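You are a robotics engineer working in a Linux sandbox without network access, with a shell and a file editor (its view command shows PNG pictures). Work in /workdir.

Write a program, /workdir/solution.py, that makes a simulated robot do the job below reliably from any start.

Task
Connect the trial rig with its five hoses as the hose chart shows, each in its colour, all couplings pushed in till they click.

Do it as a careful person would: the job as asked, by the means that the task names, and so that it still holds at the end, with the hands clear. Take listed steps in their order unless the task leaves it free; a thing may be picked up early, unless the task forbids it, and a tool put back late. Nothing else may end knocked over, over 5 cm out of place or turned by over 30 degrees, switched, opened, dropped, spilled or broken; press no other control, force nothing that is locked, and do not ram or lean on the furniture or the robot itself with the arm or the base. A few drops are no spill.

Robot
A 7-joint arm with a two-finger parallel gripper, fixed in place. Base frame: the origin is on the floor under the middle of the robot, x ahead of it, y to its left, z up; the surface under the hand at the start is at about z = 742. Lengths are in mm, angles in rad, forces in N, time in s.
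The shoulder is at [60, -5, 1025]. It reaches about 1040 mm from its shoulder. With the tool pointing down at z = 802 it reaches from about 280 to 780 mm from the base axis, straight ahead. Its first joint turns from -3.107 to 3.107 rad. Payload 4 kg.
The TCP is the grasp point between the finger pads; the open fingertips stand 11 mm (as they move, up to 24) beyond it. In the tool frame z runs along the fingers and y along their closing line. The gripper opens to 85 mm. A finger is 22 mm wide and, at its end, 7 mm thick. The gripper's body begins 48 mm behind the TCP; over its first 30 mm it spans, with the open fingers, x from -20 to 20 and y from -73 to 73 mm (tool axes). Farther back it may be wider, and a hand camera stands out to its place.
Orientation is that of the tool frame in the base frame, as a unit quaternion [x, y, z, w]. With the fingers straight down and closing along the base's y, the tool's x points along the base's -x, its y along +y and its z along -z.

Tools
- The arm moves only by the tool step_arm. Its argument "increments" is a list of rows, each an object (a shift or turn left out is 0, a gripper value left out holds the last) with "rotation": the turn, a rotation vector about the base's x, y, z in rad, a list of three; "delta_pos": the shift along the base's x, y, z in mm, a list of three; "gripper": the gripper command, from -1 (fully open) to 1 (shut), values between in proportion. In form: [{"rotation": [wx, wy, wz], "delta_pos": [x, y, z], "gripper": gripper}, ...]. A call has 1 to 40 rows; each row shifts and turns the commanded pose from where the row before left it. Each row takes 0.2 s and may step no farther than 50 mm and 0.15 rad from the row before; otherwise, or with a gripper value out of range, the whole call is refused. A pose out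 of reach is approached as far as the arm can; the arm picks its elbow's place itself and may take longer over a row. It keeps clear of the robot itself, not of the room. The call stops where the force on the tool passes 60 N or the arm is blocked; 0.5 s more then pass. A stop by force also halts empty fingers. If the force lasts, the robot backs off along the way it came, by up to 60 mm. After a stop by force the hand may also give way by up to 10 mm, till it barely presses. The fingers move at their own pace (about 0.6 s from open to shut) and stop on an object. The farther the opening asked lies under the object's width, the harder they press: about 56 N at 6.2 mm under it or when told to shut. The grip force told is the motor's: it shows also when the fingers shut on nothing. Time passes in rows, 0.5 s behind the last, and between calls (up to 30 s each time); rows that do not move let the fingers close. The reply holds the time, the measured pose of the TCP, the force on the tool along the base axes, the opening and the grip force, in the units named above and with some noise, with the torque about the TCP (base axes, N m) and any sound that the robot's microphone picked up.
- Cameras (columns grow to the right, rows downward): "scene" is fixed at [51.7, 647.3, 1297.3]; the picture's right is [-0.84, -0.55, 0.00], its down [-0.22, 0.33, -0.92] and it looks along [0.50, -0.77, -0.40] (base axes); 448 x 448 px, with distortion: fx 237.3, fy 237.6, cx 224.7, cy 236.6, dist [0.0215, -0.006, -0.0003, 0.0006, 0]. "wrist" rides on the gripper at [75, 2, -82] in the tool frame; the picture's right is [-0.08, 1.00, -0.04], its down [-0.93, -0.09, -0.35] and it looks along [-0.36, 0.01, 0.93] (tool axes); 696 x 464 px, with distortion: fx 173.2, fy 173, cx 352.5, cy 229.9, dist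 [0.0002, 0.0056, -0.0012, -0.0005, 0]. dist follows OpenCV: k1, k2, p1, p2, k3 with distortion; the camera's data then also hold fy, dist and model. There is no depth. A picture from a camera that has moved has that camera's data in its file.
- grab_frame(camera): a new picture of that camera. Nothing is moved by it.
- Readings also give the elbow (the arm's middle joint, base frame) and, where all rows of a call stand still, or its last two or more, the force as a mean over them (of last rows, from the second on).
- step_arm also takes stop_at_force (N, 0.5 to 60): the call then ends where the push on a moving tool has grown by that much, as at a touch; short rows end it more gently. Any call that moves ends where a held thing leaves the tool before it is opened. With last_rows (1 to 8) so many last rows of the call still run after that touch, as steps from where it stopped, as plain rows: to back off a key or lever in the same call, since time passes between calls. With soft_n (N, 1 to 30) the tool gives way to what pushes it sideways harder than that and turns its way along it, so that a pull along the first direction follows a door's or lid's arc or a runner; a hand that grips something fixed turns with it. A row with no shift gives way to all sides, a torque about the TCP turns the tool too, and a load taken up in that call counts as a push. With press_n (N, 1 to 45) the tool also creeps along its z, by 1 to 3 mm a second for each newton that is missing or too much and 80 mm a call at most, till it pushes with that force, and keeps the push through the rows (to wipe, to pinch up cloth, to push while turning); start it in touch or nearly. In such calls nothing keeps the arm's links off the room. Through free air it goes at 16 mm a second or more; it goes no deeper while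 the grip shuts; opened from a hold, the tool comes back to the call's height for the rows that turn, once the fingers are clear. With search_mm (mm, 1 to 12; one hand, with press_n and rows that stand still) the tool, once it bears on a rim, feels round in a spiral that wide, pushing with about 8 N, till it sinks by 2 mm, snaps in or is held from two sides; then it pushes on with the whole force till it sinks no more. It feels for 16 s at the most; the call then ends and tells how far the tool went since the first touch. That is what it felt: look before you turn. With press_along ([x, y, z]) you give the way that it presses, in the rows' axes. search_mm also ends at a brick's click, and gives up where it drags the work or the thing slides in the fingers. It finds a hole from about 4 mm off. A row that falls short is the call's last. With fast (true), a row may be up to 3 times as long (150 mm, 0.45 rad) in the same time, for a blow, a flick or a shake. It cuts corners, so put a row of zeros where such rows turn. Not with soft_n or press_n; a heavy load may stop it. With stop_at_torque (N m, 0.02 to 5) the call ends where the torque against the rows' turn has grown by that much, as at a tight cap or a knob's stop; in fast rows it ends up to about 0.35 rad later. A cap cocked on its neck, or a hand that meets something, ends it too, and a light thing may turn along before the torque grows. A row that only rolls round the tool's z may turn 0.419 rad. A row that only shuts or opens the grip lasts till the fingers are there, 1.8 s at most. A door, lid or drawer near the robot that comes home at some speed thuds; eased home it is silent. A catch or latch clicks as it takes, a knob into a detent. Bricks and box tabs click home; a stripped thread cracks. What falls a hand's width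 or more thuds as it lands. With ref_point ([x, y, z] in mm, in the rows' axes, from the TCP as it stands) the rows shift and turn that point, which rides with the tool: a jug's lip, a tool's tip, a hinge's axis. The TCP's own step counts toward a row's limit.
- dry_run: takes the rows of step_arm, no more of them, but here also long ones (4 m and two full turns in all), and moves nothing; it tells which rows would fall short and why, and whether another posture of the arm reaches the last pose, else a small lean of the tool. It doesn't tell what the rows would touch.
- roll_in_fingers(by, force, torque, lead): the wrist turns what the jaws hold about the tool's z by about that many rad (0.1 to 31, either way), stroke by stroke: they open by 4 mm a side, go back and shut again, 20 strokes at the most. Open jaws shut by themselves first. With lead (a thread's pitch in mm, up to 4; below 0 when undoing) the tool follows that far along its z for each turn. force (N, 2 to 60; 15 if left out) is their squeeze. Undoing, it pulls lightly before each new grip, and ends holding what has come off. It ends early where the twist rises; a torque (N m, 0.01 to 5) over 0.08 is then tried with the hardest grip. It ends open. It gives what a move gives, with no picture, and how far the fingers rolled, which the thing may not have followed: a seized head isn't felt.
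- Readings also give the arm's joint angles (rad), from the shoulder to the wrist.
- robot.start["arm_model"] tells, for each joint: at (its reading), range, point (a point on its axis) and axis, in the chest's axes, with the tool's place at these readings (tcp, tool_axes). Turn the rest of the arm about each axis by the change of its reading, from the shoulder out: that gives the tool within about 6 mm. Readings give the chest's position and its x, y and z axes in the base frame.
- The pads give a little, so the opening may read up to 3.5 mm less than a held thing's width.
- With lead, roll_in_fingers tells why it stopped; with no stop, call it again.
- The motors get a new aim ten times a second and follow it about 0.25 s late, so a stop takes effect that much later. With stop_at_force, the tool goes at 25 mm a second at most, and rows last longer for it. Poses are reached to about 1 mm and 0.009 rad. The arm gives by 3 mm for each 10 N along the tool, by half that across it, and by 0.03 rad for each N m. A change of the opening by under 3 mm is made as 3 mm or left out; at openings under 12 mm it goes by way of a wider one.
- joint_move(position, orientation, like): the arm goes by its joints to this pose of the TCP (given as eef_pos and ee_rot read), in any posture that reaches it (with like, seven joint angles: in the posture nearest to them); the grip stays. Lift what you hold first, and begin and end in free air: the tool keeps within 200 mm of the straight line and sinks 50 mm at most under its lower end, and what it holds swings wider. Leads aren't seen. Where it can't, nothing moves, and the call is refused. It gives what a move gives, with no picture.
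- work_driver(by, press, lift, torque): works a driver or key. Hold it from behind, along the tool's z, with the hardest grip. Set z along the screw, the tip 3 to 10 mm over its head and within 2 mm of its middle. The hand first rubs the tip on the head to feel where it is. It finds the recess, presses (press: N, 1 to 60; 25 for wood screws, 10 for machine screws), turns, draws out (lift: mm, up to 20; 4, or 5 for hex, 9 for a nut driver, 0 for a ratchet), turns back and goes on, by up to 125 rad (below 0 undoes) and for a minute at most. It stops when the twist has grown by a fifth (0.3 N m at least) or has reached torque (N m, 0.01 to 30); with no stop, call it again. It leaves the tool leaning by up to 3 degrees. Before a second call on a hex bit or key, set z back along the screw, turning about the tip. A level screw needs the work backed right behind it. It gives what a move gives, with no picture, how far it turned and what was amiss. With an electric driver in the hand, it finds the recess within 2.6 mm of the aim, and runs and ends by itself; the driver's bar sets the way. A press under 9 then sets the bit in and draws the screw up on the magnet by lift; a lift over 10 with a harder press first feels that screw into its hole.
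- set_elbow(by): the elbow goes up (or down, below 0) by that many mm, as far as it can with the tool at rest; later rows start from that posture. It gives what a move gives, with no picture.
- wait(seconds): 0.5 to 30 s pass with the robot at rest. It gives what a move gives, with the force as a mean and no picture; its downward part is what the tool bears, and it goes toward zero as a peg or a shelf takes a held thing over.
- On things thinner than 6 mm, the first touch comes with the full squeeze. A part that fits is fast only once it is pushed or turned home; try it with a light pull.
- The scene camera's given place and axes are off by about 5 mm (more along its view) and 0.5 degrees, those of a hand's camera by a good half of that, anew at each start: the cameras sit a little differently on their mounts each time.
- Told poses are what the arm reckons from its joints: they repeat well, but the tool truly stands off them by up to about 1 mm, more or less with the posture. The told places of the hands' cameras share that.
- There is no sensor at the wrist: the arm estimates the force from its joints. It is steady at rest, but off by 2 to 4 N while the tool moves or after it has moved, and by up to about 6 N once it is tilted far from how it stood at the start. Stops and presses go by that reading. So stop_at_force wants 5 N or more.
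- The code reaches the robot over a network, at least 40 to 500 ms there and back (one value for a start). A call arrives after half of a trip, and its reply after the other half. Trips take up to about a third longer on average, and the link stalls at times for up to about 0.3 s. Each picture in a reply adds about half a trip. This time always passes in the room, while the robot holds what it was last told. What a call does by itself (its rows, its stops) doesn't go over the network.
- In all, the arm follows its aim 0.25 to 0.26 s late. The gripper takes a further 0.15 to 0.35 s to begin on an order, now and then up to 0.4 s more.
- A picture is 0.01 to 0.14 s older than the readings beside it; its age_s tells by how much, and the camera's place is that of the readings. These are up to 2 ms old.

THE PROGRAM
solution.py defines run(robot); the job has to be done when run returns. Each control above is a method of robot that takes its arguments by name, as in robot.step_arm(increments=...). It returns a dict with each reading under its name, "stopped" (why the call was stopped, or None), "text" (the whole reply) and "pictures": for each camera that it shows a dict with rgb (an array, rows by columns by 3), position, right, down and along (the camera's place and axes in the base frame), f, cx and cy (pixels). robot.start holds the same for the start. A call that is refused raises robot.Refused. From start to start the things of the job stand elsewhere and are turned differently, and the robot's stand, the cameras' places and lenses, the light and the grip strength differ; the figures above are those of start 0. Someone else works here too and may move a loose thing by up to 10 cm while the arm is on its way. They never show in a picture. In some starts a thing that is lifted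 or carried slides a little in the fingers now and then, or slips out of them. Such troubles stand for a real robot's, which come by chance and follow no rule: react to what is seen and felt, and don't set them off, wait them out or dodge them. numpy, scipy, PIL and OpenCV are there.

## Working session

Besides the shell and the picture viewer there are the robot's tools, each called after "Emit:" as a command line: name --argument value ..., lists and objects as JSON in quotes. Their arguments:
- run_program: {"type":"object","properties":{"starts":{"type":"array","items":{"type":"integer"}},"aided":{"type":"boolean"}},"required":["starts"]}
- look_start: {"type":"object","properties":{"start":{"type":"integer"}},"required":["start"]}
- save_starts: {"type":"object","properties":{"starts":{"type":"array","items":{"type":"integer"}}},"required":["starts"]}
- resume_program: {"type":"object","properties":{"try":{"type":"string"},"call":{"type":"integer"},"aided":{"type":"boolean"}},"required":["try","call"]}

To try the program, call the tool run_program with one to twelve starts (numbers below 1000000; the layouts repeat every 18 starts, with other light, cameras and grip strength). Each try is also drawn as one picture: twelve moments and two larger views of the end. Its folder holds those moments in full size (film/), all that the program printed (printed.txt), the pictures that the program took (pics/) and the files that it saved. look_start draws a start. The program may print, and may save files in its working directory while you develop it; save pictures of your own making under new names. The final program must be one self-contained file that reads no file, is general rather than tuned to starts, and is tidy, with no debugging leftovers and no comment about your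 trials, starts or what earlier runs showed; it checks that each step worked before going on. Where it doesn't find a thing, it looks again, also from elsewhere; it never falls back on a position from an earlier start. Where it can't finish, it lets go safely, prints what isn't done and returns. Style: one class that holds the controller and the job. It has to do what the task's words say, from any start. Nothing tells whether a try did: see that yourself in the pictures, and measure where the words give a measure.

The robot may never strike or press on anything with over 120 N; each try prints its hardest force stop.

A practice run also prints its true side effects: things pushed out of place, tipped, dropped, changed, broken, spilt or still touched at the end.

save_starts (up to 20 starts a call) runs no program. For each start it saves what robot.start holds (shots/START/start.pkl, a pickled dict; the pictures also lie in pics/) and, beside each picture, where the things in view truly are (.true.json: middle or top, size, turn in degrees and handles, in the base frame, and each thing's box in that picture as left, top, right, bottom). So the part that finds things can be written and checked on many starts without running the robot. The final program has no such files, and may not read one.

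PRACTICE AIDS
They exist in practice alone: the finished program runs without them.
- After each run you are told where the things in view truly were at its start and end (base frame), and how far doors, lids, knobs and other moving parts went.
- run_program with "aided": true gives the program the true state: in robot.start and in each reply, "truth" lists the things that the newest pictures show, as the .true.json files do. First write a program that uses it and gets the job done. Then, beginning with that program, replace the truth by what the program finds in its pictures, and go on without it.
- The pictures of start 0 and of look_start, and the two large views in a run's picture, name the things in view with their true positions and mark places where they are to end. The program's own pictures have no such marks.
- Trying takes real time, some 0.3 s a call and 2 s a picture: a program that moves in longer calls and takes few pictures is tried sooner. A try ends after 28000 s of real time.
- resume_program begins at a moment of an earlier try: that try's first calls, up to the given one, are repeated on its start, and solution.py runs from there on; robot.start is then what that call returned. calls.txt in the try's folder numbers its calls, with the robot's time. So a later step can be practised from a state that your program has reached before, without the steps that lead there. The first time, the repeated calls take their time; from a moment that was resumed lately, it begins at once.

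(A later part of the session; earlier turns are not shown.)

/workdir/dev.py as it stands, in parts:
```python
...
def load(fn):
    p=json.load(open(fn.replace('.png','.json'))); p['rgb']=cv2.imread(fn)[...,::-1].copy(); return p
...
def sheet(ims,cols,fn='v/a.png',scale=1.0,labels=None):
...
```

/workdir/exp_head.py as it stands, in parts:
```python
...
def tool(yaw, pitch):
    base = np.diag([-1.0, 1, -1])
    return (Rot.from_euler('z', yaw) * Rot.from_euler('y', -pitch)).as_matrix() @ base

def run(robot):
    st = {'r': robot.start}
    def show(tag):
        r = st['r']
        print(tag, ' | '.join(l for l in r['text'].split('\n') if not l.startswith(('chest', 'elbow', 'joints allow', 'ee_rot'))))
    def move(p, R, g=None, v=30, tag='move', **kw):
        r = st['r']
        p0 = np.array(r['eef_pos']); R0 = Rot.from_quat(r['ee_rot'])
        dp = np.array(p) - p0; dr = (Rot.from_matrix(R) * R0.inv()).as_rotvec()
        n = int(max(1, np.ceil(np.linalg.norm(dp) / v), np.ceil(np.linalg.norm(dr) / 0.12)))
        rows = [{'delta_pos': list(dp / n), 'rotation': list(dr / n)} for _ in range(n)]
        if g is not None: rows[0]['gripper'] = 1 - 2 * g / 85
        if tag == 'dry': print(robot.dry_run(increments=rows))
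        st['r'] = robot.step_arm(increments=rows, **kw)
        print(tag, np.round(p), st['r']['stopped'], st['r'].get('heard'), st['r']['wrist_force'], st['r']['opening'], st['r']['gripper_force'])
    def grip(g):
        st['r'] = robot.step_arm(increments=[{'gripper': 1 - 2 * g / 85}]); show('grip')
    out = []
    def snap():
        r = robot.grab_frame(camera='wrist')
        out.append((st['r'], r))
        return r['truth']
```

Emit:
run_program --starts '[1,9]' --aided true

```text
start 1: the program ran to its end; ended at 43 s after 40 calls; force stops 0; side effects: none; picture: runs/005_start1/film.png
truly, at the start (base frame, mm): yellow hose middle [354.0, 472.0, 741.0]; yellow coupling middle [426.0, 560.0, 745.0], turned -57.0 degrees; yellow coupling middle [462.0, 447.0, 745.0], turned -83.0 degrees; green hose middle [432.0, 353.0, 741.0]; green coupling middle [530.0, 378.0, 745.0], turned -90.0 degrees; green coupling middle [524.0, 340.0, 745.0], turned -79.0 degrees; red hose middle [347.0, 211.0, 741.0]; red coupling middle [440.0, 273.0, 745.0], turned -73.0 degrees; red coupling middle [444.0, 157.0, 745.0], turned -103.0 degrees; blue hose middle [412.0, 75.0, 743.0]; blue coupling middle [511.0, 106.0, 745.0], turned -89.0 degrees; blue coupling middle [505.0, 38.0, 745.0], turned -94.0 degrees; white hose middle [418.0, 13.0, 743.0]; white coupling middle [515.0, -6.0, 746.0], turned -119.0 degrees; white coupling middle [488.0, -62.0, 745.0], turned -120.0 degrees
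truly, at the end (base frame, mm): yellow hose middle [384.0, 531.0, 741.0]; yellow coupling middle [487.0, 554.0, 745.0], turned -93.0 degrees; yellow coupling middle [471.0, 475.0, 745.0], turned -106.0 degrees; green hose middle [432.0, 353.0, 741.0]; green coupling middle [530.0, 378.0, 745.0], turned -90.0 degrees; green coupling middle [524.0, 340.0, 745.0], turned -79.0 degrees; red hose middle [347.0, 211.0, 741.0]; red coupling middle [440.0, 273.0, 745.0], turned -73.0 degrees
8.  555. 1003.] None None [0.6, -1.3, -0.3] 16.4 24.5
    [([321.0, 544.0, 901.0], None, None, [[273.0, 555.0, 905.0], [274.0, 544.0, 885.0], [344.0, 504.0, 785.0], [405.0, 555.0, 985.0]]), ([427.0, 555.0, 985.0], -90.0, 90, None), ([353.0, 501.0, 765.0], -175.0, 25, None)]
move [ 418.  555. 1063.] None None [-0.1, -2.2, -0.8] 16.4 24.9
    [([319.0, 544.0, 961.0], None, None, [[272.0, 556.0, 966.0], [272.0, 545.0, 945.0], [339.0, 504.0, 844.0], [405.0, 554.0, 1045.0]]), ([427.0, 554.0, 1045.0], -90.0, 90, None), ([347.0, 501.0, 823.0], -178.0, 24, None)]
move [ 478.  555. 1063.] None None [0.0, -2.2, 0.5] 16.4 24.6
    [([378.0, 546.0, 962.0], None, None, [[331.0, 557.0, 968.0], [331.0, 546.0, 948.0], [465.0, 555.0, 1045.0], [465.0, 555.0, 1045.0]]), ([487.0, 555.0, 1046.0], -90.0, 91, None), ([405.0, 504.0, 824.0], -176.0, 23, None)]
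move [478. 555. 963.] None None [0.2, -1.7, 0.0] 16.0 25.4
    [([373.0, 541.0, 882.0], None, None, [[338.0, 562.0, 910.0], [320.0, 535.0, 876.0], [397.0, 503.0, 778.0], [465.0, 554.0, 945.0]]), ([487.0, 554.0, 945.0], -90.0, 90, None), ([407.0, 500.0, 758.0], -157.0, 28, None)]
move [478. 555. 883.] None None [0.2, -2.4, 0.5] 16.0 24.8
    [([381.0, 534.0, 819.0], None, None, [[342.0, 563.0, 837.0], [321.0, 529.0, 813.0], [436.0, 483.0, 759.0], [465.0, 554.0, 865.0]]), ([487.0, 554.0, 865.0], -90.0, 90, None), ([455.0, 478.0, 750.0], -124.0, 64, None)]
move [478. 555. 798.] None None [1.2, -2.9, -0.7] 16.0 25.1
    [([385.0, 531.0, 754.0], None, None, [[342.0, 563.0, 756.0], [323.0, 523.0, 743.0], [449.0, 478.0, 745.0], [465.0, 555.0, 780.0]]), ([488.0, 555.0, 780.0], -90.0, 90, None), ([470.0, 472.0, 745.0], -106.0, 90, None)]
move [478. 555. 764.] None None [0.5, -1.6, 0.8] 16.0 25.2
    [([384.0, 530.0, 741.0], None, None, [[340.0, 563.0, 740.0], [322.0, 520.0, 740.0], [449.0, 481.0, 745.0], [465.0, 554.0, 745.0]]), ([487.0, 554.0, 745.0], -90.0, 90, None), ([471.0, 475.0, 745.0], -106.0, 90, None)]
grip time_s: 39.3 | eef_pos: [477.9, 554.6, 764.1] | wrist_force: [1.6, -1.4, 1.4] | mean force: [1.63, -1.53, 1.31] | ft_torque: [0.11, 0.16, 0.0] | opening: 30.0 | gripper_force: 0.1 | joint angles: [1.079, 1.086, 0.103, 1.023, 0.209, 0.888, 1.981]
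move [478. 555. 863.] None None [-0.9, -1.3, 0.2] 30.0 0.2
    [([384.0, 531.0, 741.0], None, None, [[340.0, 563.0, 740.0], [326.0, 514.0, 740.0], [449.0, 481.0, 745.0], [465.0, 556.0, 745.0]]), ([487.0, 554.0, 745.0], -93.0, 90, None), ([471.0, 475.0, 745.0], -106.0, 90, None)]

start 9: the program ran to its end; ended at 29 s after 40 calls; force stops 1, the hardest at 74 N; side effects: none; picture: runs/005_start9/film.png
truly, at the start (base frame, mm): yellow hose middle [349.0, 542.0, 743.0]; yellow coupling middle [446.0, 546.0, 748.0], turned -102.0 degrees; yellow coupling middle [442.0, 519.0, 748.0], turned -91.0 degrees; green hose middle [320.0, 408.0, 743.0]; green coupling middle [421.0, 404.0, 748.0], turned -110.0 degrees; green coupling middle [401.0, 347.0, 748.0], turned -110.0 degrees; red hose middle [298.0, 234.0, 743.0]; red coupling middle [393.0, 283.0, 748.0], turned -80.0 degrees; red coupling middle [396.0, 199.0, 748.0], turned -90.0 degrees; blue hose middle [307.0, 93.0, 749.0]; blue coupling middle [392.0, 129.0, 750.0], turned 125.0 degrees; blue coupling middle [398.0, 104.0, 748.0], turned 83.0 degrees; white hose middle [382.0, -10.0, 743.0]; white coupling middle [472.0, 33.0, 748.0], turned -83.0 degrees; white coupling middle [484.0, -22.0, 748.0], turned -80.0 degrees
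truly, at the end (base frame, mm): yellow hose middle [411.0, 530.0, 751.0]; yellow coupling middle [497.0, 550.0, 804.0], turned -102.0 degrees; yellow coupling middle [500.0, 467.0, 748.0], turned -111.0 degrees; green hose middle [320.0, 408.0, 743.0]; green coupling middle [421.0, 404.0, 748.0], turned -110.0 degrees; green coupling middle [401.0, 347.0, 748.0], turned -110.0 degrees; red hose middle [298.0, 234.0, 743.0]; red coupling middle [393.0, 283.0, 748.0], turned -80.0 degrees; red coupling middle [396.0, 199.0, 748.0], turned -90.0 degrees; blue hose middle [307.0, 93.0, 749.0]; blue coupling middle [392.0, 129.0, 750.0], turned 125.0 degrees; blue coupling middle [398.0, 104.0, 748.0], turned 83.0 degrees; white hose middle [382.0, -10.0, 743.0]; white coupling middle [472.0, 33.0, 748.0], turned -83.0 degrees; white coupling middle [484.0, -22.0, 748.0], turned -80.0 degrees
, ([446.0, 549.0, 985.0], -90.0, 91, None), ([360.0, 502.0, 762.0], 180.0, 21, None)]
move [ 437.  548. 1066.] None None [0.0, -0.7, -0.7] 16.4 74.4
    [([339.0, 539.0, 961.0], None, None, [[292.0, 549.0, 966.0], [293.0, 538.0, 946.0], [359.0, 502.0, 842.0], [425.0, 548.0, 1045.0]]), ([447.0, 548.0, 1045.0], -90.0, 90, None), ([366.0, 498.0, 822.0], -177.0, 21, None)]
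move [ 497.  548. 1066.] None None [-0.3, -1.1, 1.1] 16.4 74.5
    [([398.0, 541.0, 960.0], None, None, [[352.0, 554.0, 964.0], [352.0, 543.0, 944.0], [484.0, 548.0, 1045.0], [484.0, 548.0, 1045.0]]), ([506.0, 548.0, 1045.0], -90.0, 91, None), ([421.0, 499.0, 819.0], 178.0, 20, None)]
move [497. 548. 966.] None None [-0.3, -1.9, 0.4] 16.4 75.0
    [([398.0, 533.0, 879.0], None, None, [[360.0, 553.0, 903.0], [347.0, 526.0, 867.0], [433.0, 490.0, 779.0], [485.0, 549.0, 946.0]]), ([507.0, 549.0, 946.0], -90.0, 90, None), ([444.0, 485.0, 760.0], -156.0, 34, None)]
move [497. 548. 886.] None None [2.7, -0.4, 1.2] 16.4 75.1
    [([405.0, 525.0, 814.0], None, None, [[363.0, 553.0, 831.0], [347.0, 519.0, 802.0], [466.0, 474.0, 760.0], [484.0, 548.0, 865.0]]), ([507.0, 548.0, 865.0], -90.0, 90, None), ([486.0, 467.0, 752.0], -127.0, 67, None)]
move [497. 548. 801.] None None [-10.3, -14.6, 37.5] 16.1 74.7
    [([414.0, 527.0, 758.0], None, None, [[373.0, 561.0, 753.0], [353.0, 521.0, 743.0], [478.0, 473.0, 748.0], [486.0, 550.0, 805.0]]), ([505.0, 550.0, 816.0], -87.0, 118, None), ([499.0, 465.0, 748.0], -110.0, 89, None)]
move [497. 548. 767.] stopped in row 3: the force on the tool passed its limit at 74 N (the readings are from after the stop); the commanded pose is now the measured one None [-2.7, -4.4, 0.7] 16.1 75.0
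    [([412.0, 528.0, 756.0], None, None, [[376.0, 565.0, 752.0], [353.0, 520.0, 743.0], [478.0, 473.0, 748.0], [484.0, 551.0, 801.0]]), ([503.0, 551.0, 811.0], -87.0, 118, None), ([499.0, 466.0, 748.0], -111.0, 89, None)]
grip time_s: 27.7 | eef_pos: [495.7, 549.7, 826.5] | wrist_force: [-1.5, -4.6, 0.2] | mean force: [-1.72, -4.29, 0.29] | ft_torque: [0.5, 0.14, 0.13] | opening: 30.4 | gripper_force: 0.1 | joint angles: [1.1, 1.004, 0.204, 1.004, 0.113, 0.955, 2.075] | stops so far: 1, the hardest at 74 N
move [497. 548. 866.] None None [1.5, -1.9, 0.5] 30.4 0.1
    [([411.0, 530.0, 751.0], None, None, [[380.0, 571.0, 744.0], [353.0, 520.0, 743.0], [479.0, 475.0, 748.0], [479.0, 553.0, 792.0]]), ([497.0, 550.0, 804.0], -102.0, 123, None), ([500.0, 467.0, 748.0], -111.0, 90, None)]
```

```bash
cd /workdir; for d in $(ls -d runs/* | tail -2); do echo $d; grep -v '^move' $d/printed.txt| cut -c1-300 | sed -e 's/\.0//g; s/None, //g; s/, None//g'; done
```

```text
runs/005_start1
    [([354, 472, 741], [[407, 548, 745], [308, 492, 740], [313, 429, 740], [440, 444, 745]]), ([426, 560, 745], -57, 90), ([462, 447, 745], -83, 90)]
grip time_s: 9.8 | eef_pos: [418.3, 553.6, 763] | wrist_force: [-0.3, -2.1, 2.3] | mean force: [-0.32, -1.99, 2.36] | ft_torque: [0.1, -0.11, 01] | opening: 16.4 | gripper_force: 24.5 | joint angles: [114, 0.956, -082, 1.347, 0.36, 0.599, 2.395]
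    [([331, 526, 764], [[290, 558, 771], [273, 516, 745], [400, 474, 745], [405, 555, 805]]), ([427, 555, 805], -89, 90), ([421, 469, 745], -105, 89)]
    [([331, 527, 810], [[287, 552, 825], [275, 517, 796], [398, 477, 755], [406, 555, 866]]), ([428, 555, 866], -89, 90), ([418, 471, 748], -122, 70)]
    [([325, 532, 857], [[291, 558, 885], [271, 526, 847], [375, 489, 770], [405, 555, 924]]), ([427, 555, 924], -89, 90), ([391, 484, 755], -143, 47)]
    [([321, 544, 901], [[273, 555, 905], [274, 544, 885], [344, 504, 785], [405, 555, 985]]), ([427, 555, 985], -90, 90), ([353, 501, 765], -175, 25)]
    [([319, 544, 961], [[272, 556, 966], [272, 545, 945], [339, 504, 844], [405, 554, 1045]]), ([427, 554, 1045], -90, 90), ([347, 501, 823], -178, 24)]
    [([378, 546, 962], [[331, 557, 968], [331, 546, 948], [465, 555, 1045], [465, 555, 1045]]), ([487, 555, 1046], -90, 91), ([405, 504, 824], -176, 23)]
    [([373, 541, 882], [[338, 562, 910], [320, 535, 876], [397, 503, 778], [465, 554, 945]]), ([487, 554, 945], -90, 90), ([407, 500, 758], -157, 28)]
    [([381, 534, 819], [[342, 563, 837], [321, 529, 813], [436, 483, 759], [465, 554, 865]]), ([487, 554, 865], -90, 90), ([455, 478, 750], -124, 64)]
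    [([385, 531, 754], [[342, 563, 756], [323, 523, 743], [449, 478, 745], [465, 555, 780]]), ([488, 555, 780], -90, 90), ([470, 472, 745], -106, 90)]
    [([384, 530, 741], [[340, 563, 740], [322, 520, 740], [449, 481, 745], [465, 554, 745]]), ([487, 554, 745], -90, 90), ([471, 475, 745], -106, 90)]
grip time_s: 39.3 | eef_pos: [477.9, 554.6, 764.1] | wrist_force: [1.6, -1.4, 1.4] | mean force: [1.63, -1.53, 1.31] | ft_torque: [0.11, 0.16, 0] | opening: 30 | gripper_force: 0.1 | joint angles: [179, 186, 0.103, 123, 0.209, 0.888, 1.981]
    [([384, 531, 741], [[340, 563, 740], [326, 514, 740], [449, 481, 745], [465, 556, 745]]), ([487, 554, 745], -93, 90), ([471, 475, 745], -106, 90)]
runs/005_start9
    [([349, 542, 743], [[302, 569, 742], [288, 526, 742], [420, 519, 748], [424, 551, 748]]), ([446, 546, 748], -102, 90), ([442, 519, 748], -91, 90)]
grip time_s: 9.1 | eef_pos: [436.3, 547.7, 768.7] | wrist_force: [-0.8, -1.3, 2.4] | mean force: [-0.3, -17, 4.36] | ft_torque: [0.19, -01, 08] | opening: 16.4 | gripper_force: 75.2 | joint angles: [1.206, 165, 0.251, 175, 075, 0.932, 1.801]
    [([355, 524, 765], [[305, 544, 770], [298, 505, 748], [431, 499, 748], [426, 548, 803]]), ([448, 548, 803], -90, 91), ([454, 499, 748], -89, 88)]
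    [([351, 525, 814], [[304, 545, 830], [294, 511, 800], [422, 495, 759], [424, 548, 866]]), ([446, 548, 866], -90, 90), ([442, 494, 751], -113, 68)]
    [([344, 529, 861], [[305, 551, 886], [288, 523, 852], [393, 488, 774], [425, 548, 925]]), ([447, 548, 925], -90, 91), ([408, 484, 758], -145, 45)]
    [([337, 543, 902], [[290, 555, 908], [290, 545, 887], [424, 549, 985], [424, 549, 985]]), ([446, 549, 985], -90, 91), ([360, 502, 762], 180, 21)]
    [([339, 539, 961], [[292, 549, 966], [293, 538, 946], [359, 502, 842], [425, 548, 1045]]), ([447, 548, 1045], -90, 90), ([366, 498, 822], -177, 21)]
    [([398, 541, 960], [[352, 554, 964], [352, 543, 944], [484, 548, 1045], [484, 548, 1045]]), ([506, 548, 1045], -90, 91), ([421, 499, 819], 178, 20)]
    [([398, 533, 879], [[360, 553, 903], [347, 526, 867], [433, 490, 779], [485, 549, 946]]), ([507, 549, 946], -90, 90), ([444, 485, 760], -156, 34)]
    [([405, 525, 814], [[363, 553, 831], [347, 519, 802], [466, 474, 760], [484, 548, 865]]), ([507, 548, 865], -90, 90), ([486, 467, 752], -127, 67)]
    [([414, 527, 758], [[373, 561, 753], [353, 521, 743], [478, 473, 748], [486, 550, 805]]), ([505, 550, 816], -87, 118), ([499, 465, 748], -110, 89)]
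    [([412, 528, 756], [[376, 565, 752], [353, 520, 743], [478, 473, 748], [484, 551, 801]]), ([503, 551, 811], -87, 118), ([499, 466, 748], -111, 89)]
grip time_s: 27.7 | eef_pos: [495.7, 549.7, 826.5] | wrist_force: [-1.5, -4.6, 0.2] | mean force: [-1.72, -4.29, 0.29] | ft_torque: [0.5, 0.14, 0.13] | opening: 30.4 | gripper_force: 0.1 | joint angles: [1.1, 104, 0.204, 104, 0.113, 0.955, 275] | stops so far: 1, the hardest at 74 N
    [([411, 530, 751], [[380, 571, 744], [353, 520, 743], [479, 475, 748], [479, 553, 792]]), ([497, 550, 804], -102, 123), ([500, 467, 748], -111, 90)]
```

```bash
cd /workdir
python3 - <<'EOF'
head=open('/workdir/exp_head.py').read()
head=head.replace("print(tag, np.round(p), st['r']['stopped'], st['r'].get('heard'), st['r']['wrist_force'], st['r']['opening'], st['r']['gripper_force'])",
 "print(tag, np.round(p), st['r']['stopped'], st['r']['time_s'], np.round(st['r']['joint angles'],2), np.round(st['r']['elbow']), np.round(np.linalg.norm(np.array(p)-st['r']['eef_pos']),1), file=log, flush=True)").replace("    out = []","    out = []; log = open('log.txt','w')")
body='''
    like = [0.1, 0.3, -0.4, 1.7, -2.7, -0.9, -0.4]
    try:
        st['r'] = robot.joint_move(position=[400, 100, 1080], orientation=list(Rot.from_matrix(tool(0, 0.3)).as_quat()), like=like)
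        print(st['r']['text'], file=log)
    except robot.Refused as e:
        print('refused', e, file=log)
    snap()
    for y in [100, -100, -300, 300, 550]:
        for x in [350, 520]:
            for yaw in [0, 1.2, -1.2, 0]:
                move([x, y, 1000 if x > 400 else 900], tool(yaw, 0.3), v=45, tag='yaw %.1f' % yaw)
'''
open('/workdir/solution.py','w').write(head+body)
EOF
```

```text
(no output)
```

Emit:
run_program --starts '[4]'

```text
start 4: the program crashed; ended at 17 s after 2 calls; force stops 0; side effects: none; picture: runs/006_start4/film.png
truly, at the start (base frame, mm): yellow hose middle [528.0, 464.0, 736.0]; yellow coupling middle [631.0, 428.0, 740.0], turned -128.0 degrees; yellow coupling middle [552.0, 356.0, 740.0], turned -151.0 degrees; green hose middle [568.0, 225.0, 736.0]; green coupling middle [645.0, 306.0, 740.0], turned -66.0 degrees; green coupling middle [671.0, 209.0, 740.0], turned -66.0 degrees; red hose middle [539.0, 96.0, 736.0]; red coupling middle [637.0, 125.0, 740.0], turned -91.0 degrees; red coupling middle [635.0, 65.0, 740.0], turned -91.0 degrees; blue hose middle [505.0, -11.0, 736.0]; blue coupling middle [598.0, 29.0, 740.0], turned -84.0 degrees; blue coupling middle [604.0, -31.0, 740.0], turned -84.0 degrees; white hose middle [597.0, -44.0, 739.0]; white coupling middle [649.0, -129.0, 740.0], turned -168.0 degrees; white coupling middle [598.0, -144.0, 740.0], turned -161.0 degrees
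truly, at the end (base frame, mm): yellow hose middle [528.0, 464.0, 736.0]; yellow coupling middle [631.0, 428.0, 740.0], turned -128.0 degrees; yellow coupling middle [552.0, 356.0, 740.0], turned -151.0 degrees; green hose middle [568.0, 225.0, 736.0]; green coupling middle [645.0, 306.0, 740.0], turned -66.0 degrees; green coupling middle [671.0, 209.0, 740.0], turned -66.0 degrees; red hose middle [539.0, 96.0, 736.0]; red coupling middle [637.0, 125.0, 740.0], turned -91.0 degrees; red coupling middle [635.0, 65.0, 740.0], turned -91.0 degrees; blue hose middle [505.0, -11.0, 736.0]; blue coupling middle [598.0, 29.0, 740.0], turned -84.0 degrees; blue coupling middle [604.0, -31.0, 740.0], turned -84.0 degrees; white hose middle [597.0, -44.0, 739.0]; white coupling middle [649.0, -129.0, 740.0], turned -168.0 degrees; white coupling middle [598.0, -144.0, 740.0], turned -161.0 degrees
Traceback (most recent call last):
  File "solution.py", line 37, in run
    snap()
    ~~~~^^
  File "solution.py", line 29, in snap
    return r['truth']
           ~^^^^^^^^^
KeyError: 'truth'
```

```bash
cd /workdir; for d in $(ls -d runs/* | tail -1); do echo $d; cut -c1-260 $d/log.txt; done
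```

```text
runs/006_start4
time_s: 16.4
eef_pos: [399.7, 100.0, 1079.9]
ee_rot: [0.0, 0.989, 0.0, 0.15]
wrist_force: [0.5, -0.3, 0.3]
ft_torque: [0.01, 0.06, 0.13]
opening: 85.1
gripper_force: 0.0
joint angles: [0.094, -0.091, -0.257, 1.876, -3.049, -1.07, -0.386]
elbow: [21.1, -8.9, 1444.0]
chest position: [-0.1, 0.1, 1024.8]
chest axes: [[1.0, 0.0, 0.0], [0.0, 1.0, 0.0], [0.0, 0.0, 1.0]]
```

Emit:
run_program --starts '[4]' --aided true

```text
start 4: the program ran to its end; ended at 142 s after 42 calls; force stops 0; side effects: none; picture: runs/007_start4/film.png
truly, at the start (base frame, mm): yellow hose middle [528.0, 464.0, 736.0]; yellow coupling middle [631.0, 428.0, 740.0], turned -128.0 degrees; yellow coupling middle [552.0, 356.0, 740.0], turned -151.0 degrees; green hose middle [568.0, 225.0, 736.0]; green coupling middle [645.0, 306.0, 740.0], turned -66.0 degrees; green coupling middle [671.0, 209.0, 740.0], turned -66.0 degrees; red hose middle [539.0, 96.0, 736.0]; red coupling middle [637.0, 125.0, 740.0], turned -91.0 degrees; red coupling middle [635.0, 65.0, 740.0], turned -91.0 degrees; blue hose middle [505.0, -11.0, 736.0]; blue coupling middle [598.0, 29.0, 740.0], turned -84.0 degrees; blue coupling middle [604.0, -31.0, 740.0], turned -84.0 degrees; white hose middle [597.0, -44.0, 739.0]; white coupling middle [649.0, -129.0, 740.0], turned -168.0 degrees; white coupling middle [598.0, -144.0, 740.0], turned -161.0 degrees
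truly, at the end (base frame, mm): yellow hose middle [528.0, 464.0, 736.0]; yellow coupling middle [631.0, 428.0, 740.0], turned -128.0 degrees; yellow coupling middle [552.0, 356.0, 740.0], turned -151.0 degrees; green hose middle [568.0, 225.0, 736.0]; green coupling middle [645.0, 306.0, 740.0], turned -66.0 degrees; green coupling middle [671.0, 209.0, 740.0], turned -66.0 degrees; red hose middle [539.0, 96.0, 736.0]; red coupling middle [637.0, 125.0, 740.0], turned -91.0 degrees; red coupling middle [635.0, 65.0, 740.0], turned -91.0 degrees; blue hose middle [505.0, -11.0, 736.0]; blue coupling middle [598.0, 29.0, 740.0], turned -84.0 degrees; blue coupling middle [604.0, -31.0, 740.0], turned -84.0 degrees; white hose middle [597.0, -44.0, 739.0]; white coupling middle [649.0, -129.0, 740.0], turned -168.0 degrees
```

```bash
cd /workdir; for d in $(ls -d runs/* | tail -1); do echo $d; tail -n +12 $d/log.txt | cut -c1-230 | tr -s ' '; done
```

```text
runs/007_start4
yaw 0.0 [350 100 900] None 18.3 [ 0.17 0.09 -0.32 2.4 -2.73 -0.42 -0.83] [ 94. -0. 1444.] 1.1
yaw 1.2 [350 100 900] None 21.4 [-0.98 0.5 -1.37 2.3 -2.67 -0.58 0.51] [ 160. -168. 1398.] 0.7
yaw -1.2 [350 100 900] None 26.3 [ 0.16 0.32 -0.57 2.14 -2.57 -0.92 -2.32] [ 188. 14. 1425.] 0.8
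yaw 0.0 [350 100 900] None 29.2 [-0.29 0.13 -0.81 2.4 -2.58 -0.45 -0.98] [ 105. -21. 1443.] 0.7
yaw 0.0 [ 520 100 1000] None 30.9 [-0.39 0.36 -0.87 1.76 -2.65 -0.92 -0.67] [ 190. -62. 1420.] 0.3
yaw 1.2 [ 520 100 1000] None 33.7 [-0.74 0.69 -1.34 1.63 -2.62 -1.11 0.57] [ 248. -186. 1352.] 0.8
yaw -1.2 [ 520 100 1000] None 38.6 [ 0.08 0.46 -0.49 1.51 -2.62 -1.3 -1.9 ] [ 246. 9. 1402.] 0.8
yaw 0.0 [ 520 100 1000] None 41.4 [-0.36 0.34 -0.83 1.77 -2.66 -0.9 -0.66] [ 185. -56. 1423.] 1.3
yaw 0.0 [ 350 -100 900] None 43.6 [-1.43 0.18 -1.06 2.39 -3.02 -0.38 0.29] [ 62. -73. 1439.] 1.4
yaw 1.2 [ 350 -100 900] None 46.5 [-1.56 0.8 -1.49 2.13 -2.5 -0.95 0.94] [ 53. -299. 1321.] 1.2
yaw -1.2 [ 350 -100 900] None 51.2 [-0.66 0.21 -0.7 2.3 -2.47 -0.69 -1.74] [ 121. -56. 1437.] 1.8
yaw 0.0 [ 350 -100 900] None 54.1 [-1.58 0.31 -1.31 2.38 -2.63 -0.43 -0.12] [ 49. -122. 1427.] 1.4
yaw 0.0 [ 520 -100 1000] None 55.7 [-1.06 0.47 -1.14 1.76 -2.62 -0.93 -0.24] [ 141. -165. 1403.] 1.0
yaw 1.2 [ 520 -100 1000] None 58.6 [-1.12 0.88 -1.48 1.49 -2.5 -1.35 0.89] [ 190. -293. 1297.] 0.4
yaw -1.2 [ 520 -100 1000] None 63.3 [-0.49 0.42 -0.66 1.63 -2.54 -1.16 -1.56] [ 203. -84. 1411.] 0.9
yaw 0.0 [ 520 -100 1000] None 66.2 [-1.07 0.46 -1.13 1.76 -2.64 -0.91 -0.22] [ 138. -162. 1405.] 1.6
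yaw 0.0 [ 350 -300 900] None 68.3 [-1.78 0.65 -1.18 2.01 -2.51 -0.7 0.3 ] [ -3. -244. 1362.] 1.1
yaw 1.2 [ 350 -300 900] None 71.0 [-1.69 1.03 -1.43 1.68 -2.39 -1.32 1.36] [ 7. -354. 1246.] 1.2
yaw -1.2 [ 350 -300 900] None 75.7 [-1.11 0.35 -0.53 2.09 -2.49 -0.58 -1.09] [ 118. -130. 1421.] 1.7
yaw 0.0 [ 350 -300 900] None 78.6 [-1.78 0.65 -1.18 2. -2.52 -0.7 0.32] [ -2. -244. 1362.] 0.6
yaw 0.0 [ 520 -300 1000] None 80.2 [-1.3 0.69 -1.11 1.46 -2.57 -1.08 0.17] [ 123. -256. 1353.] 0.9
yaw 1.2 [ 520 -300 1000] None 83.1 [-1.2 1.01 -1.36 1.05 -2.45 -1.62 1.35] [ 179. -332. 1255.] 1.0
yaw -1.2 [ 520 -300 1000] None 87.8 [-0.86 0.53 -0.64 1.45 -2.54 -1.12 -1.11] [ 192. -164. 1389.] 1.8
yaw 0.0 [ 520 -300 1000] None 90.7 [-1.29 0.69 -1.1 1.45 -2.58 -1.08 0.19] [ 125. -255. 1353.] 1.1
yaw 0.0 [350 300 900] None 95.2 [ 0.37 0.48 -0.85 2.01 -2.26 -0.87 -1.75] [ 241. 62. 1400.] 1.3
yaw 1.2 [350 300 900] None 98.8 [-0.18 0.69 -1.32 2.08 -2.18 -0.76 -0.46] [ 316. -57. 1354.] 1.2
yaw -1.2 [350 300 900] None 103.5 [ 0.63 0.6 -0.55 1.68 -2.58 -1.21 -2.6 ] [ 255. 133. 1373.] 1.3
yaw 0.0 [350 300 900] None 106.4 [ 0.37 0.48 -0.83 2.01 -2.27 -0.86 -1.72] [ 238. 61. 1401.] 1.1
yaw 0.0 [ 520 300 1000] None 108.1 [ 0.16 0.6 -0.88 1.45 -2.39 -1.19 -1.18] [ 293. 30. 1374.] 1.2
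yaw 1.2 [ 520 300 1000] None 111.0 [-0.2 0.81 -1.33 1.45 -2.39 -1.18 0.1 ] [ 352. -70. 1319.] 0.7
yaw -1.2 [ 520 300 1000] None 115.9 [ 0.49 0.74 -0.53 1.06 -2.54 -1.59 -2.17] [ 309. 127. 1339.] 1.2
yaw 0.0 [ 520 300 1000] None 118.5 [ 0.18 0.58 -0.85 1.47 -2.4 -1.16 -1.17] [ 285. 33. 1379.] 1.1
yaw 0.0 [350 550 900] None 121.6 [ 0.89 0.9 -0.72 1.18 -2.26 -1.27 -1.69] [ 270. 249. 1291.] 2.0
yaw 1.2 [350 550 900] None 124.5 [ 0.54 0.93 -1.07 1.41 -2.16 -1.02 -0.53] [ 351. 164. 1281.] 1.7
yaw -1.2 [350 550 900] None 129.1 [ 1.07 1.12 -0.5 0.57 -2.52 -1.75 -2.52] [ 245. 328. 1213.] 1.9
yaw 0.0 [350 550 900] None 132.6 [ 0.9 0.9 -0.7 1.18 -2.26 -1.27 -1.69] [ 268. 252. 1290.] 2.0
yaw 0.0 [ 520 550 1000] None 134.3 [ 0.85 1.05 -0.7 0.44 -2.27 -1.62 -1.1 ] [ 304. 269. 1238.] 1.5
yaw 1.2 [ 520 550 1000] None 137.0 [ 0.54 1.01 -1.06 0.73 -2.32 -1.38 0.04] [ 368. 173. 1254.] 1.9
yaw -1.2 [ 520 550 1000] None 140.6 [ 0.99 1.2 -0.64 0.02 -2.21 -1.83 -1.22] [ 279. 323. 1182.] 2.1
yaw 0.0 [ 520 550 1000] None 141.9 [ 0.86 1.03 -0.64 0.47 -2.33 -1.59 -1.1 ] [ 300. 267. 1245.] 0.6
```

```bash
cd /workdir; mkdir -p src; cat > src/00_head.py <<'EOF'
"""Connect the trial rig with its five hoses as the hose chart shows.

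Lengths are in mm and angles in rad. Places on the bench are given in the rig's
frame (s, t, h): s runs along the row of ports from left to right, t from the
ports' faces toward the robot, and h up from the bench.
"""
import itertools

import cv2
import numpy as np
from scipy import ndimage
from scipy.optimize import least_squares
from scipy.spatial import cKDTree
from scipy.spatial.transform import Rotation

UP = np.array([0.0, 0.0, 1.0])


def unit(v):
    return v / np.linalg.norm(v, axis=-1, keepdims=True)


def wrap(angle):
    return (angle + np.pi) % (2 * np.pi) - np.pi


def heading(yaw, dip=0.0):
    """Unit vector with that compass angle, pointing down by dip."""
    yaw, dip = np.broadcast_arrays(yaw, dip)
    return np.stack([np.cos(yaw) * np.cos(dip), np.sin(yaw) * np.cos(dip), -np.sin(dip)], -1)


def hand_axes(yaw, pitch, roll=0.0):
    """Tool axes with the fingers down, leaning ahead by pitch and to the left by roll."""
    return Rotation.from_euler('ZXY', [yaw, roll, -pitch]).as_matrix() @ np.diag([-1.0, 1.0, -1.0])


class HoseJob:
    """The controller and the job."""

EOF
cat > src/10_arm.py <<'EOF'
    BENCH_GUESS = 740.0
    PORT_HEIGHT = 38.0
    RING_RADIUS, BORE_RADIUS = 12.0, 4.0
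    PORTS = 10
    POSTURE = [-0.3, 0.3, -0.8, 1.9, -2.65, -0.8, -0.6]

    def __init__(self, robot):
        self.robot = robot
        self.reading = robot.start
        self.aim = self.pose()
        model = robot.start['arm_model']
        joints = np.array(model['point'])
        self.shoulder = joints[1] + robot.start['chest position']
        self.arm_length = np.linalg.norm(joints[3] - joints[1]) + np.linalg.norm(joints[5] - joints[3])
        self.hand_length = np.linalg.norm(joints[5] - model['tcp'])
        position, axes = self.pose()
        picture = robot.start['pictures']['wrist']
        self.eye = (picture['position'] - position) @ axes
        self.focal = picture['f']
        self.eye_error = np.zeros(6)
        self.origin, self.yaw = np.array([0.0, 0.0, self.BENCH_GUESS]), 0.0

    # ------------------------------------------------------------------ arm

    def pose(self):
        return np.array(self.reading['eef_pos']), Rotation.from_quat(self.reading['ee_rot']).as_matrix()

    def step(self, rows, **options):
        """Run rows and keep track of the commanded pose. Returns why it stopped, or None."""
        self.reading = self.robot.step_arm(increments=rows, **options)
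        if self.reading['stopped'] or 'press_n' in options:
            self.aim = self.pose()
        else:
            position, axes = self.aim
            for row in rows:
                position = position + row.get('delta_pos', 0.0)
                axes = Rotation.from_rotvec(row.get('rotation', [0, 0, 0])).as_matrix() @ axes
            self.aim = position, axes
        return self.reading['stopped']

    def move(self, *path, pace=35.0, opening=None, **options):
        """Go through (position, axes) poses in straight lines, pace mm a row."""
        rows, (position, axes) = [], self.aim
        for goal, goal_axes in path:
            shift, turn = goal - position, Rotation.from_matrix(goal_axes @ axes.T).as_rotvec()
            count = int(max(1, np.ceil(np.linalg.norm(shift) / pace), np.ceil(np.linalg.norm(turn) / 0.13)))
            rows += [{'delta_pos': (shift / count).tolist(), 'rotation': (turn / count).tolist()} for _ in range(count)]
            position, axes = goal, goal_axes
        if opening is not None:
            rows[0]['gripper'] = 1 - opening / 42.5
        for first in range(0, len(rows), 40):
            if self.step(rows[first:first + 40], **options):
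                break
        return self.reading['stopped']

    def set_opening(self, opening):
        self.step([{'gripper': 1 - opening / 42.5}])

    def spare_reach(self, position, axes):
        wrist = position - self.hand_length * axes[:, 2]
        return self.arm_length - np.linalg.norm(wrist - self.shoulder)

    def take_posture(self, position, axes):
        """Turn the wrist over, so that its last joint is far from its stops while it faces the rig."""
        self.reading = self.robot.joint_move(position=position.tolist(), like=self.POSTURE,
                                             orientation=Rotation.from_matrix(axes).as_quat().tolist())
        self.aim = self.pose()

    # --------------------------------------------------------------- camera

    def rig_axes(self):
        return np.array([heading(self.yaw - np.pi / 2), -heading(self.yaw), UP])

    def to_base(self, place):
        return self.origin + np.asarray(place, float) @ self.rig_axes()

    def to_rig(self, point):
        return (point - self.origin) @ self.rig_axes().T

    def shoot(self):
        return self.make_view(self.robot.grab_frame(camera='wrist')['pictures']['wrist'])

    def make_view(self, picture):
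        told = Rotation.from_matrix(np.array([picture['right'], picture['down'], picture['along']])).as_matrix()
        view = {'rgb': np.asarray(picture['rgb'], np.float32), 'told': (np.array(picture['position']), told),
                'lens': np.array([[picture['f'], 0, picture['cx']], [0, picture.get('fy', picture['f']), picture['cy']],
                                  [0, 0, 1]]), 'dist': np.array(picture.get('dist', np.zeros(5)), float)}
        return self.mounted(view, self.eye_error)

    @staticmethod
    def mounted(view, error):
        """The view with the error of the camera's mount (shift and turn in its own axes) taken out."""
        position, axes = view['told']
        return dict(view, at=position + error[:3] @ axes, axes=Rotation.from_rotvec(error[3:]).as_matrix() @ axes)

    @staticmethod
    def project(view, points):
        """Pixels of points; those far outside the field of view land far outside the picture."""
        local = (points - view['at']) @ view['axes'].T
        depth = np.maximum(local[..., 2], 1e-3)
        x, y = local[..., 0] / depth, local[..., 1] / depth
        r2 = x * x + y * y
        k1, k2, p1, p2, k3 = view['dist']
        gain = 1 + r2 * (k1 + r2 * (k2 + r2 * k3))
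        lens = view['lens']
        u = lens[0, 0] * (x * gain + 2 * p1 * x * y + p2 * (r2 + 2 * x * x)) + lens[0, 2]
        v = lens[1, 1] * (y * gain + 2 * p2 * x * y + p1 * (r2 + 2 * y * y)) + lens[1, 2]
        return np.stack([np.where(r2 < 2.6, u, -99.0), np.where(r2 < 2.6, v, -99.0)], -1)

    @staticmethod
    def cast(view, pixels, point, normal=UP):
        """Where the rays through pixels meet a plane."""
        flat = cv2.undistortPoints(np.asarray(pixels, float).reshape(-1, 1, 2), view['lens'], view['dist'])[:, 0]
        rays = np.column_stack([flat, np.ones(len(flat))]) @ view['axes']
        return view['at'] + rays * ((point - view['at']) @ normal / (rays @ normal))[:, None]

    @staticmethod
    def sample(image, pixels, outside=0.0):
        """Values of an image at a two-dimensional array of pixels."""
        return cv2.remap(image, pixels.astype(np.float32), None, cv2.INTER_LINEAR, borderValue=(outside,) * 4)

    def look_from(self, place, turn=0.0, pitch=0.0, roll=0.0, opening=None):
        """Take a picture with the camera at a place of the rig's frame."""
        while True:
            axes = hand_axes(self.yaw + turn, pitch, roll)
            position = self.to_base(place) - axes @ self.eye
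            if self.spare_reach(position, axes) > 15:
                break
            place = self.to_rig(self.to_base(place) + 10 * unit((self.shoulder - position) * [1, 1, 0]))
        self.move((position, axes), opening=opening)
        return self.shoot()

EOF
cat > src/20_rig.py <<'EOF'
    # ------------------------------------------------------------------ rig

    def ring_candidates(self, view):
        """Places at the ports' height of brass spots of a ring's size on a dark ground."""
        rgb = cv2.GaussianBlur(view['rgb'], (0, 0), 0.7)
        warmth = (rgb[..., 0] - rgb[..., 2]) / (rgb[..., 0] + rgb[..., 2] + 30)
        light = rgb[..., :2].mean(-1)
        count, labels, stats, middles = cv2.connectedComponentsWithStats((warmth > 0.17).astype(np.uint8))
        places = self.cast(view, middles, UP * (self.origin[2] + self.PORT_HEIGHT))
        found = []
        for k in range(1, count):
            x, y, w, h, area = stats[k]
            depth = (places[k] - view['at']) @ view['axes'][2]
            radius = self.RING_RADIUS * view['lens'][0, 0] / max(depth, 1.0)
            if not (80 < depth < 900 and 0.7 < area / radius ** 2 < 5 and 1.3 < max(w, h) / radius < 4):
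                continue
            window = np.s_[max(y - 4, 0):y + h + 4, max(x - 4, 0):x + w + 4]
            spot = labels[window] == k
            around = ndimage.binary_dilation(spot, iterations=3) & ~ndimage.binary_dilation(spot)
            if np.median(light[window][around]) < 0.8 * np.percentile(light[window][spot], 70):
                found.append(places[k])
        return np.array(found).reshape(-1, 3)

    @staticmethod
    def longest_row(places):
        """The most places that lie well apart on one line."""
        best = places[:0]
        for a, b in itertools.combinations(places, 2):
            if not 80 < np.linalg.norm(b - a) < 720:
                continue
            along = unit(b - a)
            run = (places - a) @ along
            near = (np.abs(np.cross(along, places - a)[:, 2]) < 7) & (run > -1) & (run < (b - a) @ along + 1)
            row = places[near][np.argsort(run[near])]
            row = row[np.r_[True, np.diff(row @ along) > 35]]
            if len(row) > len(best):
                best = row
        return best

    def face_row(self, row):
        """Set the rig's frame by a row of ports; returns their s."""
        middle = row.mean(0)
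        along = np.linalg.svd(row - middle)[2][0]
        ahead = np.cross(UP, along)
        ahead *= np.sign(ahead @ (middle - self.shoulder))
        self.yaw = np.arctan2(ahead[1], ahead[0])
        self.origin = middle - UP * self.PORT_HEIGHT
        self.origin = self.to_base([self.to_rig(row)[:, 0].min(), 0, 0])
        return np.sort(self.to_rig(row)[:, 0])

EOF
cat > build.py <<'EOF'
import sys,glob
core=''.join(open(f).read() for f in sorted(glob.glob('/workdir/src/*.py')))
open('/workdir/core.py','w').write(core)
extra=''.join(open('/workdir/'+f).read() for f in sys.argv[1:])
open('/workdir/solution.py','w').write(core+('\n\n'+extra if extra else ''))
EOF
python3 build.py; cat > t1.py <<'EOF'
from dev import *
from core import *
class R: pass
for i in range(38):
    r=R(); r.start=pickle.load(open(f'shots/{i}/start.pkl','rb'))
    j=HoseJob(r); v=j.make_view(r.start['pictures']['wrist'])
    c=j.ring_candidates(v); row=j.longest_row(c)
    if len(row)>2:
        s=j.face_row(row); print(i,len(c),len(row),np.round(j.origin),round(np.degrees(j.yaw),1),np.round(s))
    else: print(i,len(c))
print(j.arm_length,j.hand_length,j.shoulder)
EOF
python3 t1.py
```

```text
0 8 8 [762. -82. 740.] -43.3 [ -0.  74. 125. 200. 249. 300. 388. 498.]
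1 12 9 [571. 550. 740.] -0.4 [  0.  93. 145. 218. 268. 341. 390. 442. 530.]
2 9 9 [677. 389. 740.] -6.2 [ -0.  93. 146. 219. 270. 344. 394. 535. 645.]
3 6 4 [697. 201. 740.] -2.6 [  0.  52. 124. 173.]
4 9 7 [691. 433. 740.] -2.4 [  0. 214. 266. 336. 386. 438. 524.]
5 3 3 [596. 176. 740.] -2.1 [  0.  50. 248.]
6 9 8 [509. 521. 740.] 6.0 [  0.  95. 146. 221. 271. 348. 396. 649.]
7 9 9 [625. 510. 740.] 6.1 [  0.  91. 145. 214. 268. 388. 440. 527. 634.]
8 8 8 [558. 373. 740.] 5.4 [  0.  74. 130. 204. 258. 312. 402. 515.]
9 8 8 [513. 485. 740.] 4.9 [ -0.  52. 124. 176. 248. 299. 349. 548.]
10 6 4 [565. 111. 740.] 0.0 [  0.  52. 102. 193.]
11 10 6 [597. 289. 740.] 2.3 [ -0.  51. 127. 178. 227. 319.]
12 10 10 [629. 463. 740.] -3.1 [ -0.  91. 143. 213. 264. 333. 384. 436. 520. 628.]
13 9 9 [584. 417. 740.] -2.4 [  0.  54. 127. 181. 255. 307. 359. 450. 561.]
14 10 9 [631. 508. 740.] 2.8 [ -0.  93. 146. 219. 271. 344. 396. 448. 648.]
15 10 10 [616. 538. 740.] 0.1 [ -0.  94. 147. 217. 270. 342. 393. 444. 532. 642.]
16 9 9 [601. 587. 740.] -3.4 [ -0.  95. 144. 218. 268. 342. 393. 532. 640.]
17 10 9 [622. 332. 740.] -1.1 [ -0.  50. 125. 175. 251. 299. 348. 439. 547.]
18 1
19 10 9 [564. 547. 740.] -0.6 [  0.  91. 142. 215. 265. 338. 387. 438. 633.]
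20 8 8 [669. 386. 740.] -6.3 [  0.  93. 144. 216. 266. 341. 529. 637.]
21 9 9 [702. 407. 740.] -2.2 [ -0.  94. 144. 217. 268. 390. 440. 527. 635.]
22 9 8 [687. 440. 740.] -2.1 [  0.  90. 141. 213. 264. 334. 520. 628.]
23 1
24 9 9 [507. 521. 740.] 6.0 [  0.  95. 145. 219. 268. 343. 393. 442. 532.]
25 8 8 [631. 514. 740.] 6.0 [  0.  92. 141. 268. 336. 388. 441. 526.]
26 9 9 [543. 509. 740.] 5.9 [  0.  91. 145. 217. 271. 342. 393. 536. 647.]
27 10 8 [517. 494. 740.] 4.0 [ -0.  53. 126. 178. 251. 302. 354. 551.]
28 2
29 10 8 [579. 500. 740.] 3.0 [  0. 140. 216. 265. 340. 389. 438. 638.]
30 10 10 [628. 470. 740.] -3.1 [ -0.  91. 143. 214. 266. 336. 387. 438. 525. 633.]
31 5 4 [570. 156. 740.] -2.2 [  0.  51. 103. 304.]
32 8 8 [635. 418. 740.] 2.6 [  0.  52. 125. 177. 249. 300. 440. 550.]
33 9 8 [626. 543. 740.] -0.2 [  0. 150. 223. 276. 348. 399. 451. 652.]
34 9 8 [601. 585. 740.] -3.2 [  0. 145. 219. 269. 343. 393. 444. 643.]
35 9 9 [623. 427. 740.] -1.0 [  0.  95. 144. 219. 269. 345. 394. 443. 534.]
36 3
37 7 7 [576. 448. 740.] -0.8 [ -0.  51. 123. 173. 246. 345. 541.]
735.2682684059305 309.50201937951874 [  57.    -4.5 1024.9]
```

```bash
cd /workdir; python3 - <<'EOF'
p='src/20_rig.py'; s=open(p).read()
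s=s.replace("""        light = rgb[..., :2].mean(-1)
""","""        warmth -= cv2.blur(cv2.morphologyEx(warmth, cv2.MORPH_OPEN, np.ones((31, 31))), (15, 15))
        light = rgb[..., :2].mean(-1)
""").replace("warmth > 0.17","warmth > 0.26")
s+='''    def find_row(self):
        """Find the row of ports roughly; returns their s, or None."""
        self.take_posture(np.array([380.0, 100.0, self.origin[2] + 300]), hand_axes(0.0, 0.3))
        for swing in (0.0, -0.7, 0.6, -1.3, 1.2):
            self.move((np.array([*(390 * heading(swing + 0.25)[:2]), self.origin[2] + 270]), hand_axes(swing, 0.3)))
            row = self.longest_row(self.ring_candidates(self.shoot()))
            if len(row) < 5:
                continue
            span, seen = self.face_row(row)[-1], np.zeros((0, 3))
            for s in (span / 2, span / 2 - 200, span / 2 + 200, span / 2 - 330, span / 2 + 330):
                seen = np.vstack([seen, self.ring_candidates(self.look_from([s, 240, 270], pitch=0.4))])
                row = self.longest_row(seen[np.abs(self.to_rig(seen)[:, 1]) < 40])
                if len(row) == self.PORTS:
                    return self.face_row(row)
        return None

'''
open(p,'w').write(s)
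EOF
cat > rec.py <<'EOF'
import pickle, time, traceback, sys
class Rec:
    def __init__(self, robot):
        self._r = robot; self.start = robot.start; self.Refused = robot.Refused
        self.f = open('calls.pkl', 'wb'); self.n = 0; self.truth = robot.start.get('truth')
        self._put('start', {}, robot.start)
    def _put(self, name, kw, r):
        st = [f.name for f in traceback.extract_stack()[:-2] if f.filename.endswith('solution.py')]
        r = dict(r); r['pictures'] = {k: dict(p, rgb=cv2.imencode('.png', np.asarray(p['rgb']))[1]) for k, p in r.get('pictures', {}).items()}
        pickle.dump((self.n, name, kw, r, st), self.f); self.f.flush()
    def note(self, **kw):
        pickle.dump((self.n, 'note', kw, {}, []), self.f); self.f.flush()
    def __getattr__(self, name):
        def call(**kw):
            r = getattr(self._r, name)(**kw); self.n += 1
            self.truth = r.get('truth')
            self._put(name, kw, r)
            return r
        return call
EOF
cat > exp.py <<'EOF'
def run(robot):
    r = Rec(robot); j = HoseJob(r)
    s = j.find_row()
    r.note(s=s, origin=j.origin, yaw=j.yaw)
    if s is None: print('no row'); return
    L = s[-1]
    for place, turn, pitch, roll in [([L - 90, 150, 190], 0.0, 0.45, 0), ([L - 30, 150, 210], 0.7, 0.45, 0), ([L - 260, 150, 210], -0.7, 0.45, 0),
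            ([L / 2, 120, 240], 0, 0.1, 0.45), ([L / 2, 190, 170], 0, 0.7, 0), ([L / 2, 120, 240], 0, 0.1, -0.45),
            ([260, 150, 210], 0.7, 0.45, 0), ([60, 150, 210], -0.7, 0.45, 0), ([110, 150, 190], 0.0, 0.45, 0)]:
        j.look_from(place, turn, pitch, roll)
    j.look_from([L / 2, 120, 380], 0, 0.6)
    j.look_from([L / 2, 0, 400], 0, 1.0)
    j.look_from([L / 2, 200, 380], 0, 0.1)
    for x in np.linspace(20, L - 20, 4):
        j.look_from([x, 280, 270], 0, 0.05)
    for x in np.linspace(L - 20, 20, 4):
        j.look_from([x, 150, 230], 0, 0.05)
EOF
cat >> dev.py <<'EOF'
def calls(d):
    out=[]
    with open(d+'/calls.pkl','rb') as f:
        while True:
            try: out.append(pickle.load(f))
            except Exception: break
    return out
def pic(r,cam='wrist'):
    p=dict(r['pictures'][cam]); p['rgb']=cv2.imdecode(p['rgb'],1); return p
class FakeRobot:
    def __init__(s,cs):
        s.start=dict(cs[0][3]); s.start['pictures']={k:pic(cs[0][3],k) for k in cs[0][3]['pictures']}
EOF
python3 build.py rec.py exp.py; python3 t1.py | awk '{printf "%s:%s/%s ", $1,$2,$3}'; df -h /workdir | tail -1
```

```text
0:9/7 1:9/9 2:8/7 3:10/8 4:7/7 5:5/5 6:9/7 7:10/8 8:6/6 9:8/8 10:5/4 11:4/ 12:11/10 13:3/3 14:6/5 15:11/10 16:11/8 17:9/9 18:0/ 19:9/8 20:8/8 21:10/10 22:8/7 23:6/6 24:8/7 25:7/7 26:8/8 27:7/7 28:1/ 29:9/8 30:10/10 31:7/4 32:9/8 33:8/8 34:9/8 35:7/7 36:0/ 37:4/4 735.2682684059305:309.50201937951874/[ /dev/vda        252G  1.6G   80G   2% /
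```

```bash
cd /workdir; cat > t2.py <<'EOF'
from dev import *
from core import *
ims=[]
for i in [18,28,36,13]:
    st=pickle.load(open(f'shots/{i}/start.pkl','rb'))
    raw=st['pictures']['wrist']['rgb']
    rgb=cv2.GaussianBlur(raw.astype(np.float32),(0,0),0.7)
    w=(rgb[...,0]-rgb[...,2])/(rgb[...,0]+rgb[...,2]+30)
    y0={18:130,28:170,36:150,13:200}[i]
    ims+= [raw[y0:y0+130,120:480], np.clip(128+w*400,0,255).astype(np.uint8)[y0:y0+130,120:480]]
sheet(ims,2,scale=2)
EOF
python3 t2.py
```

```text
(no output)
```

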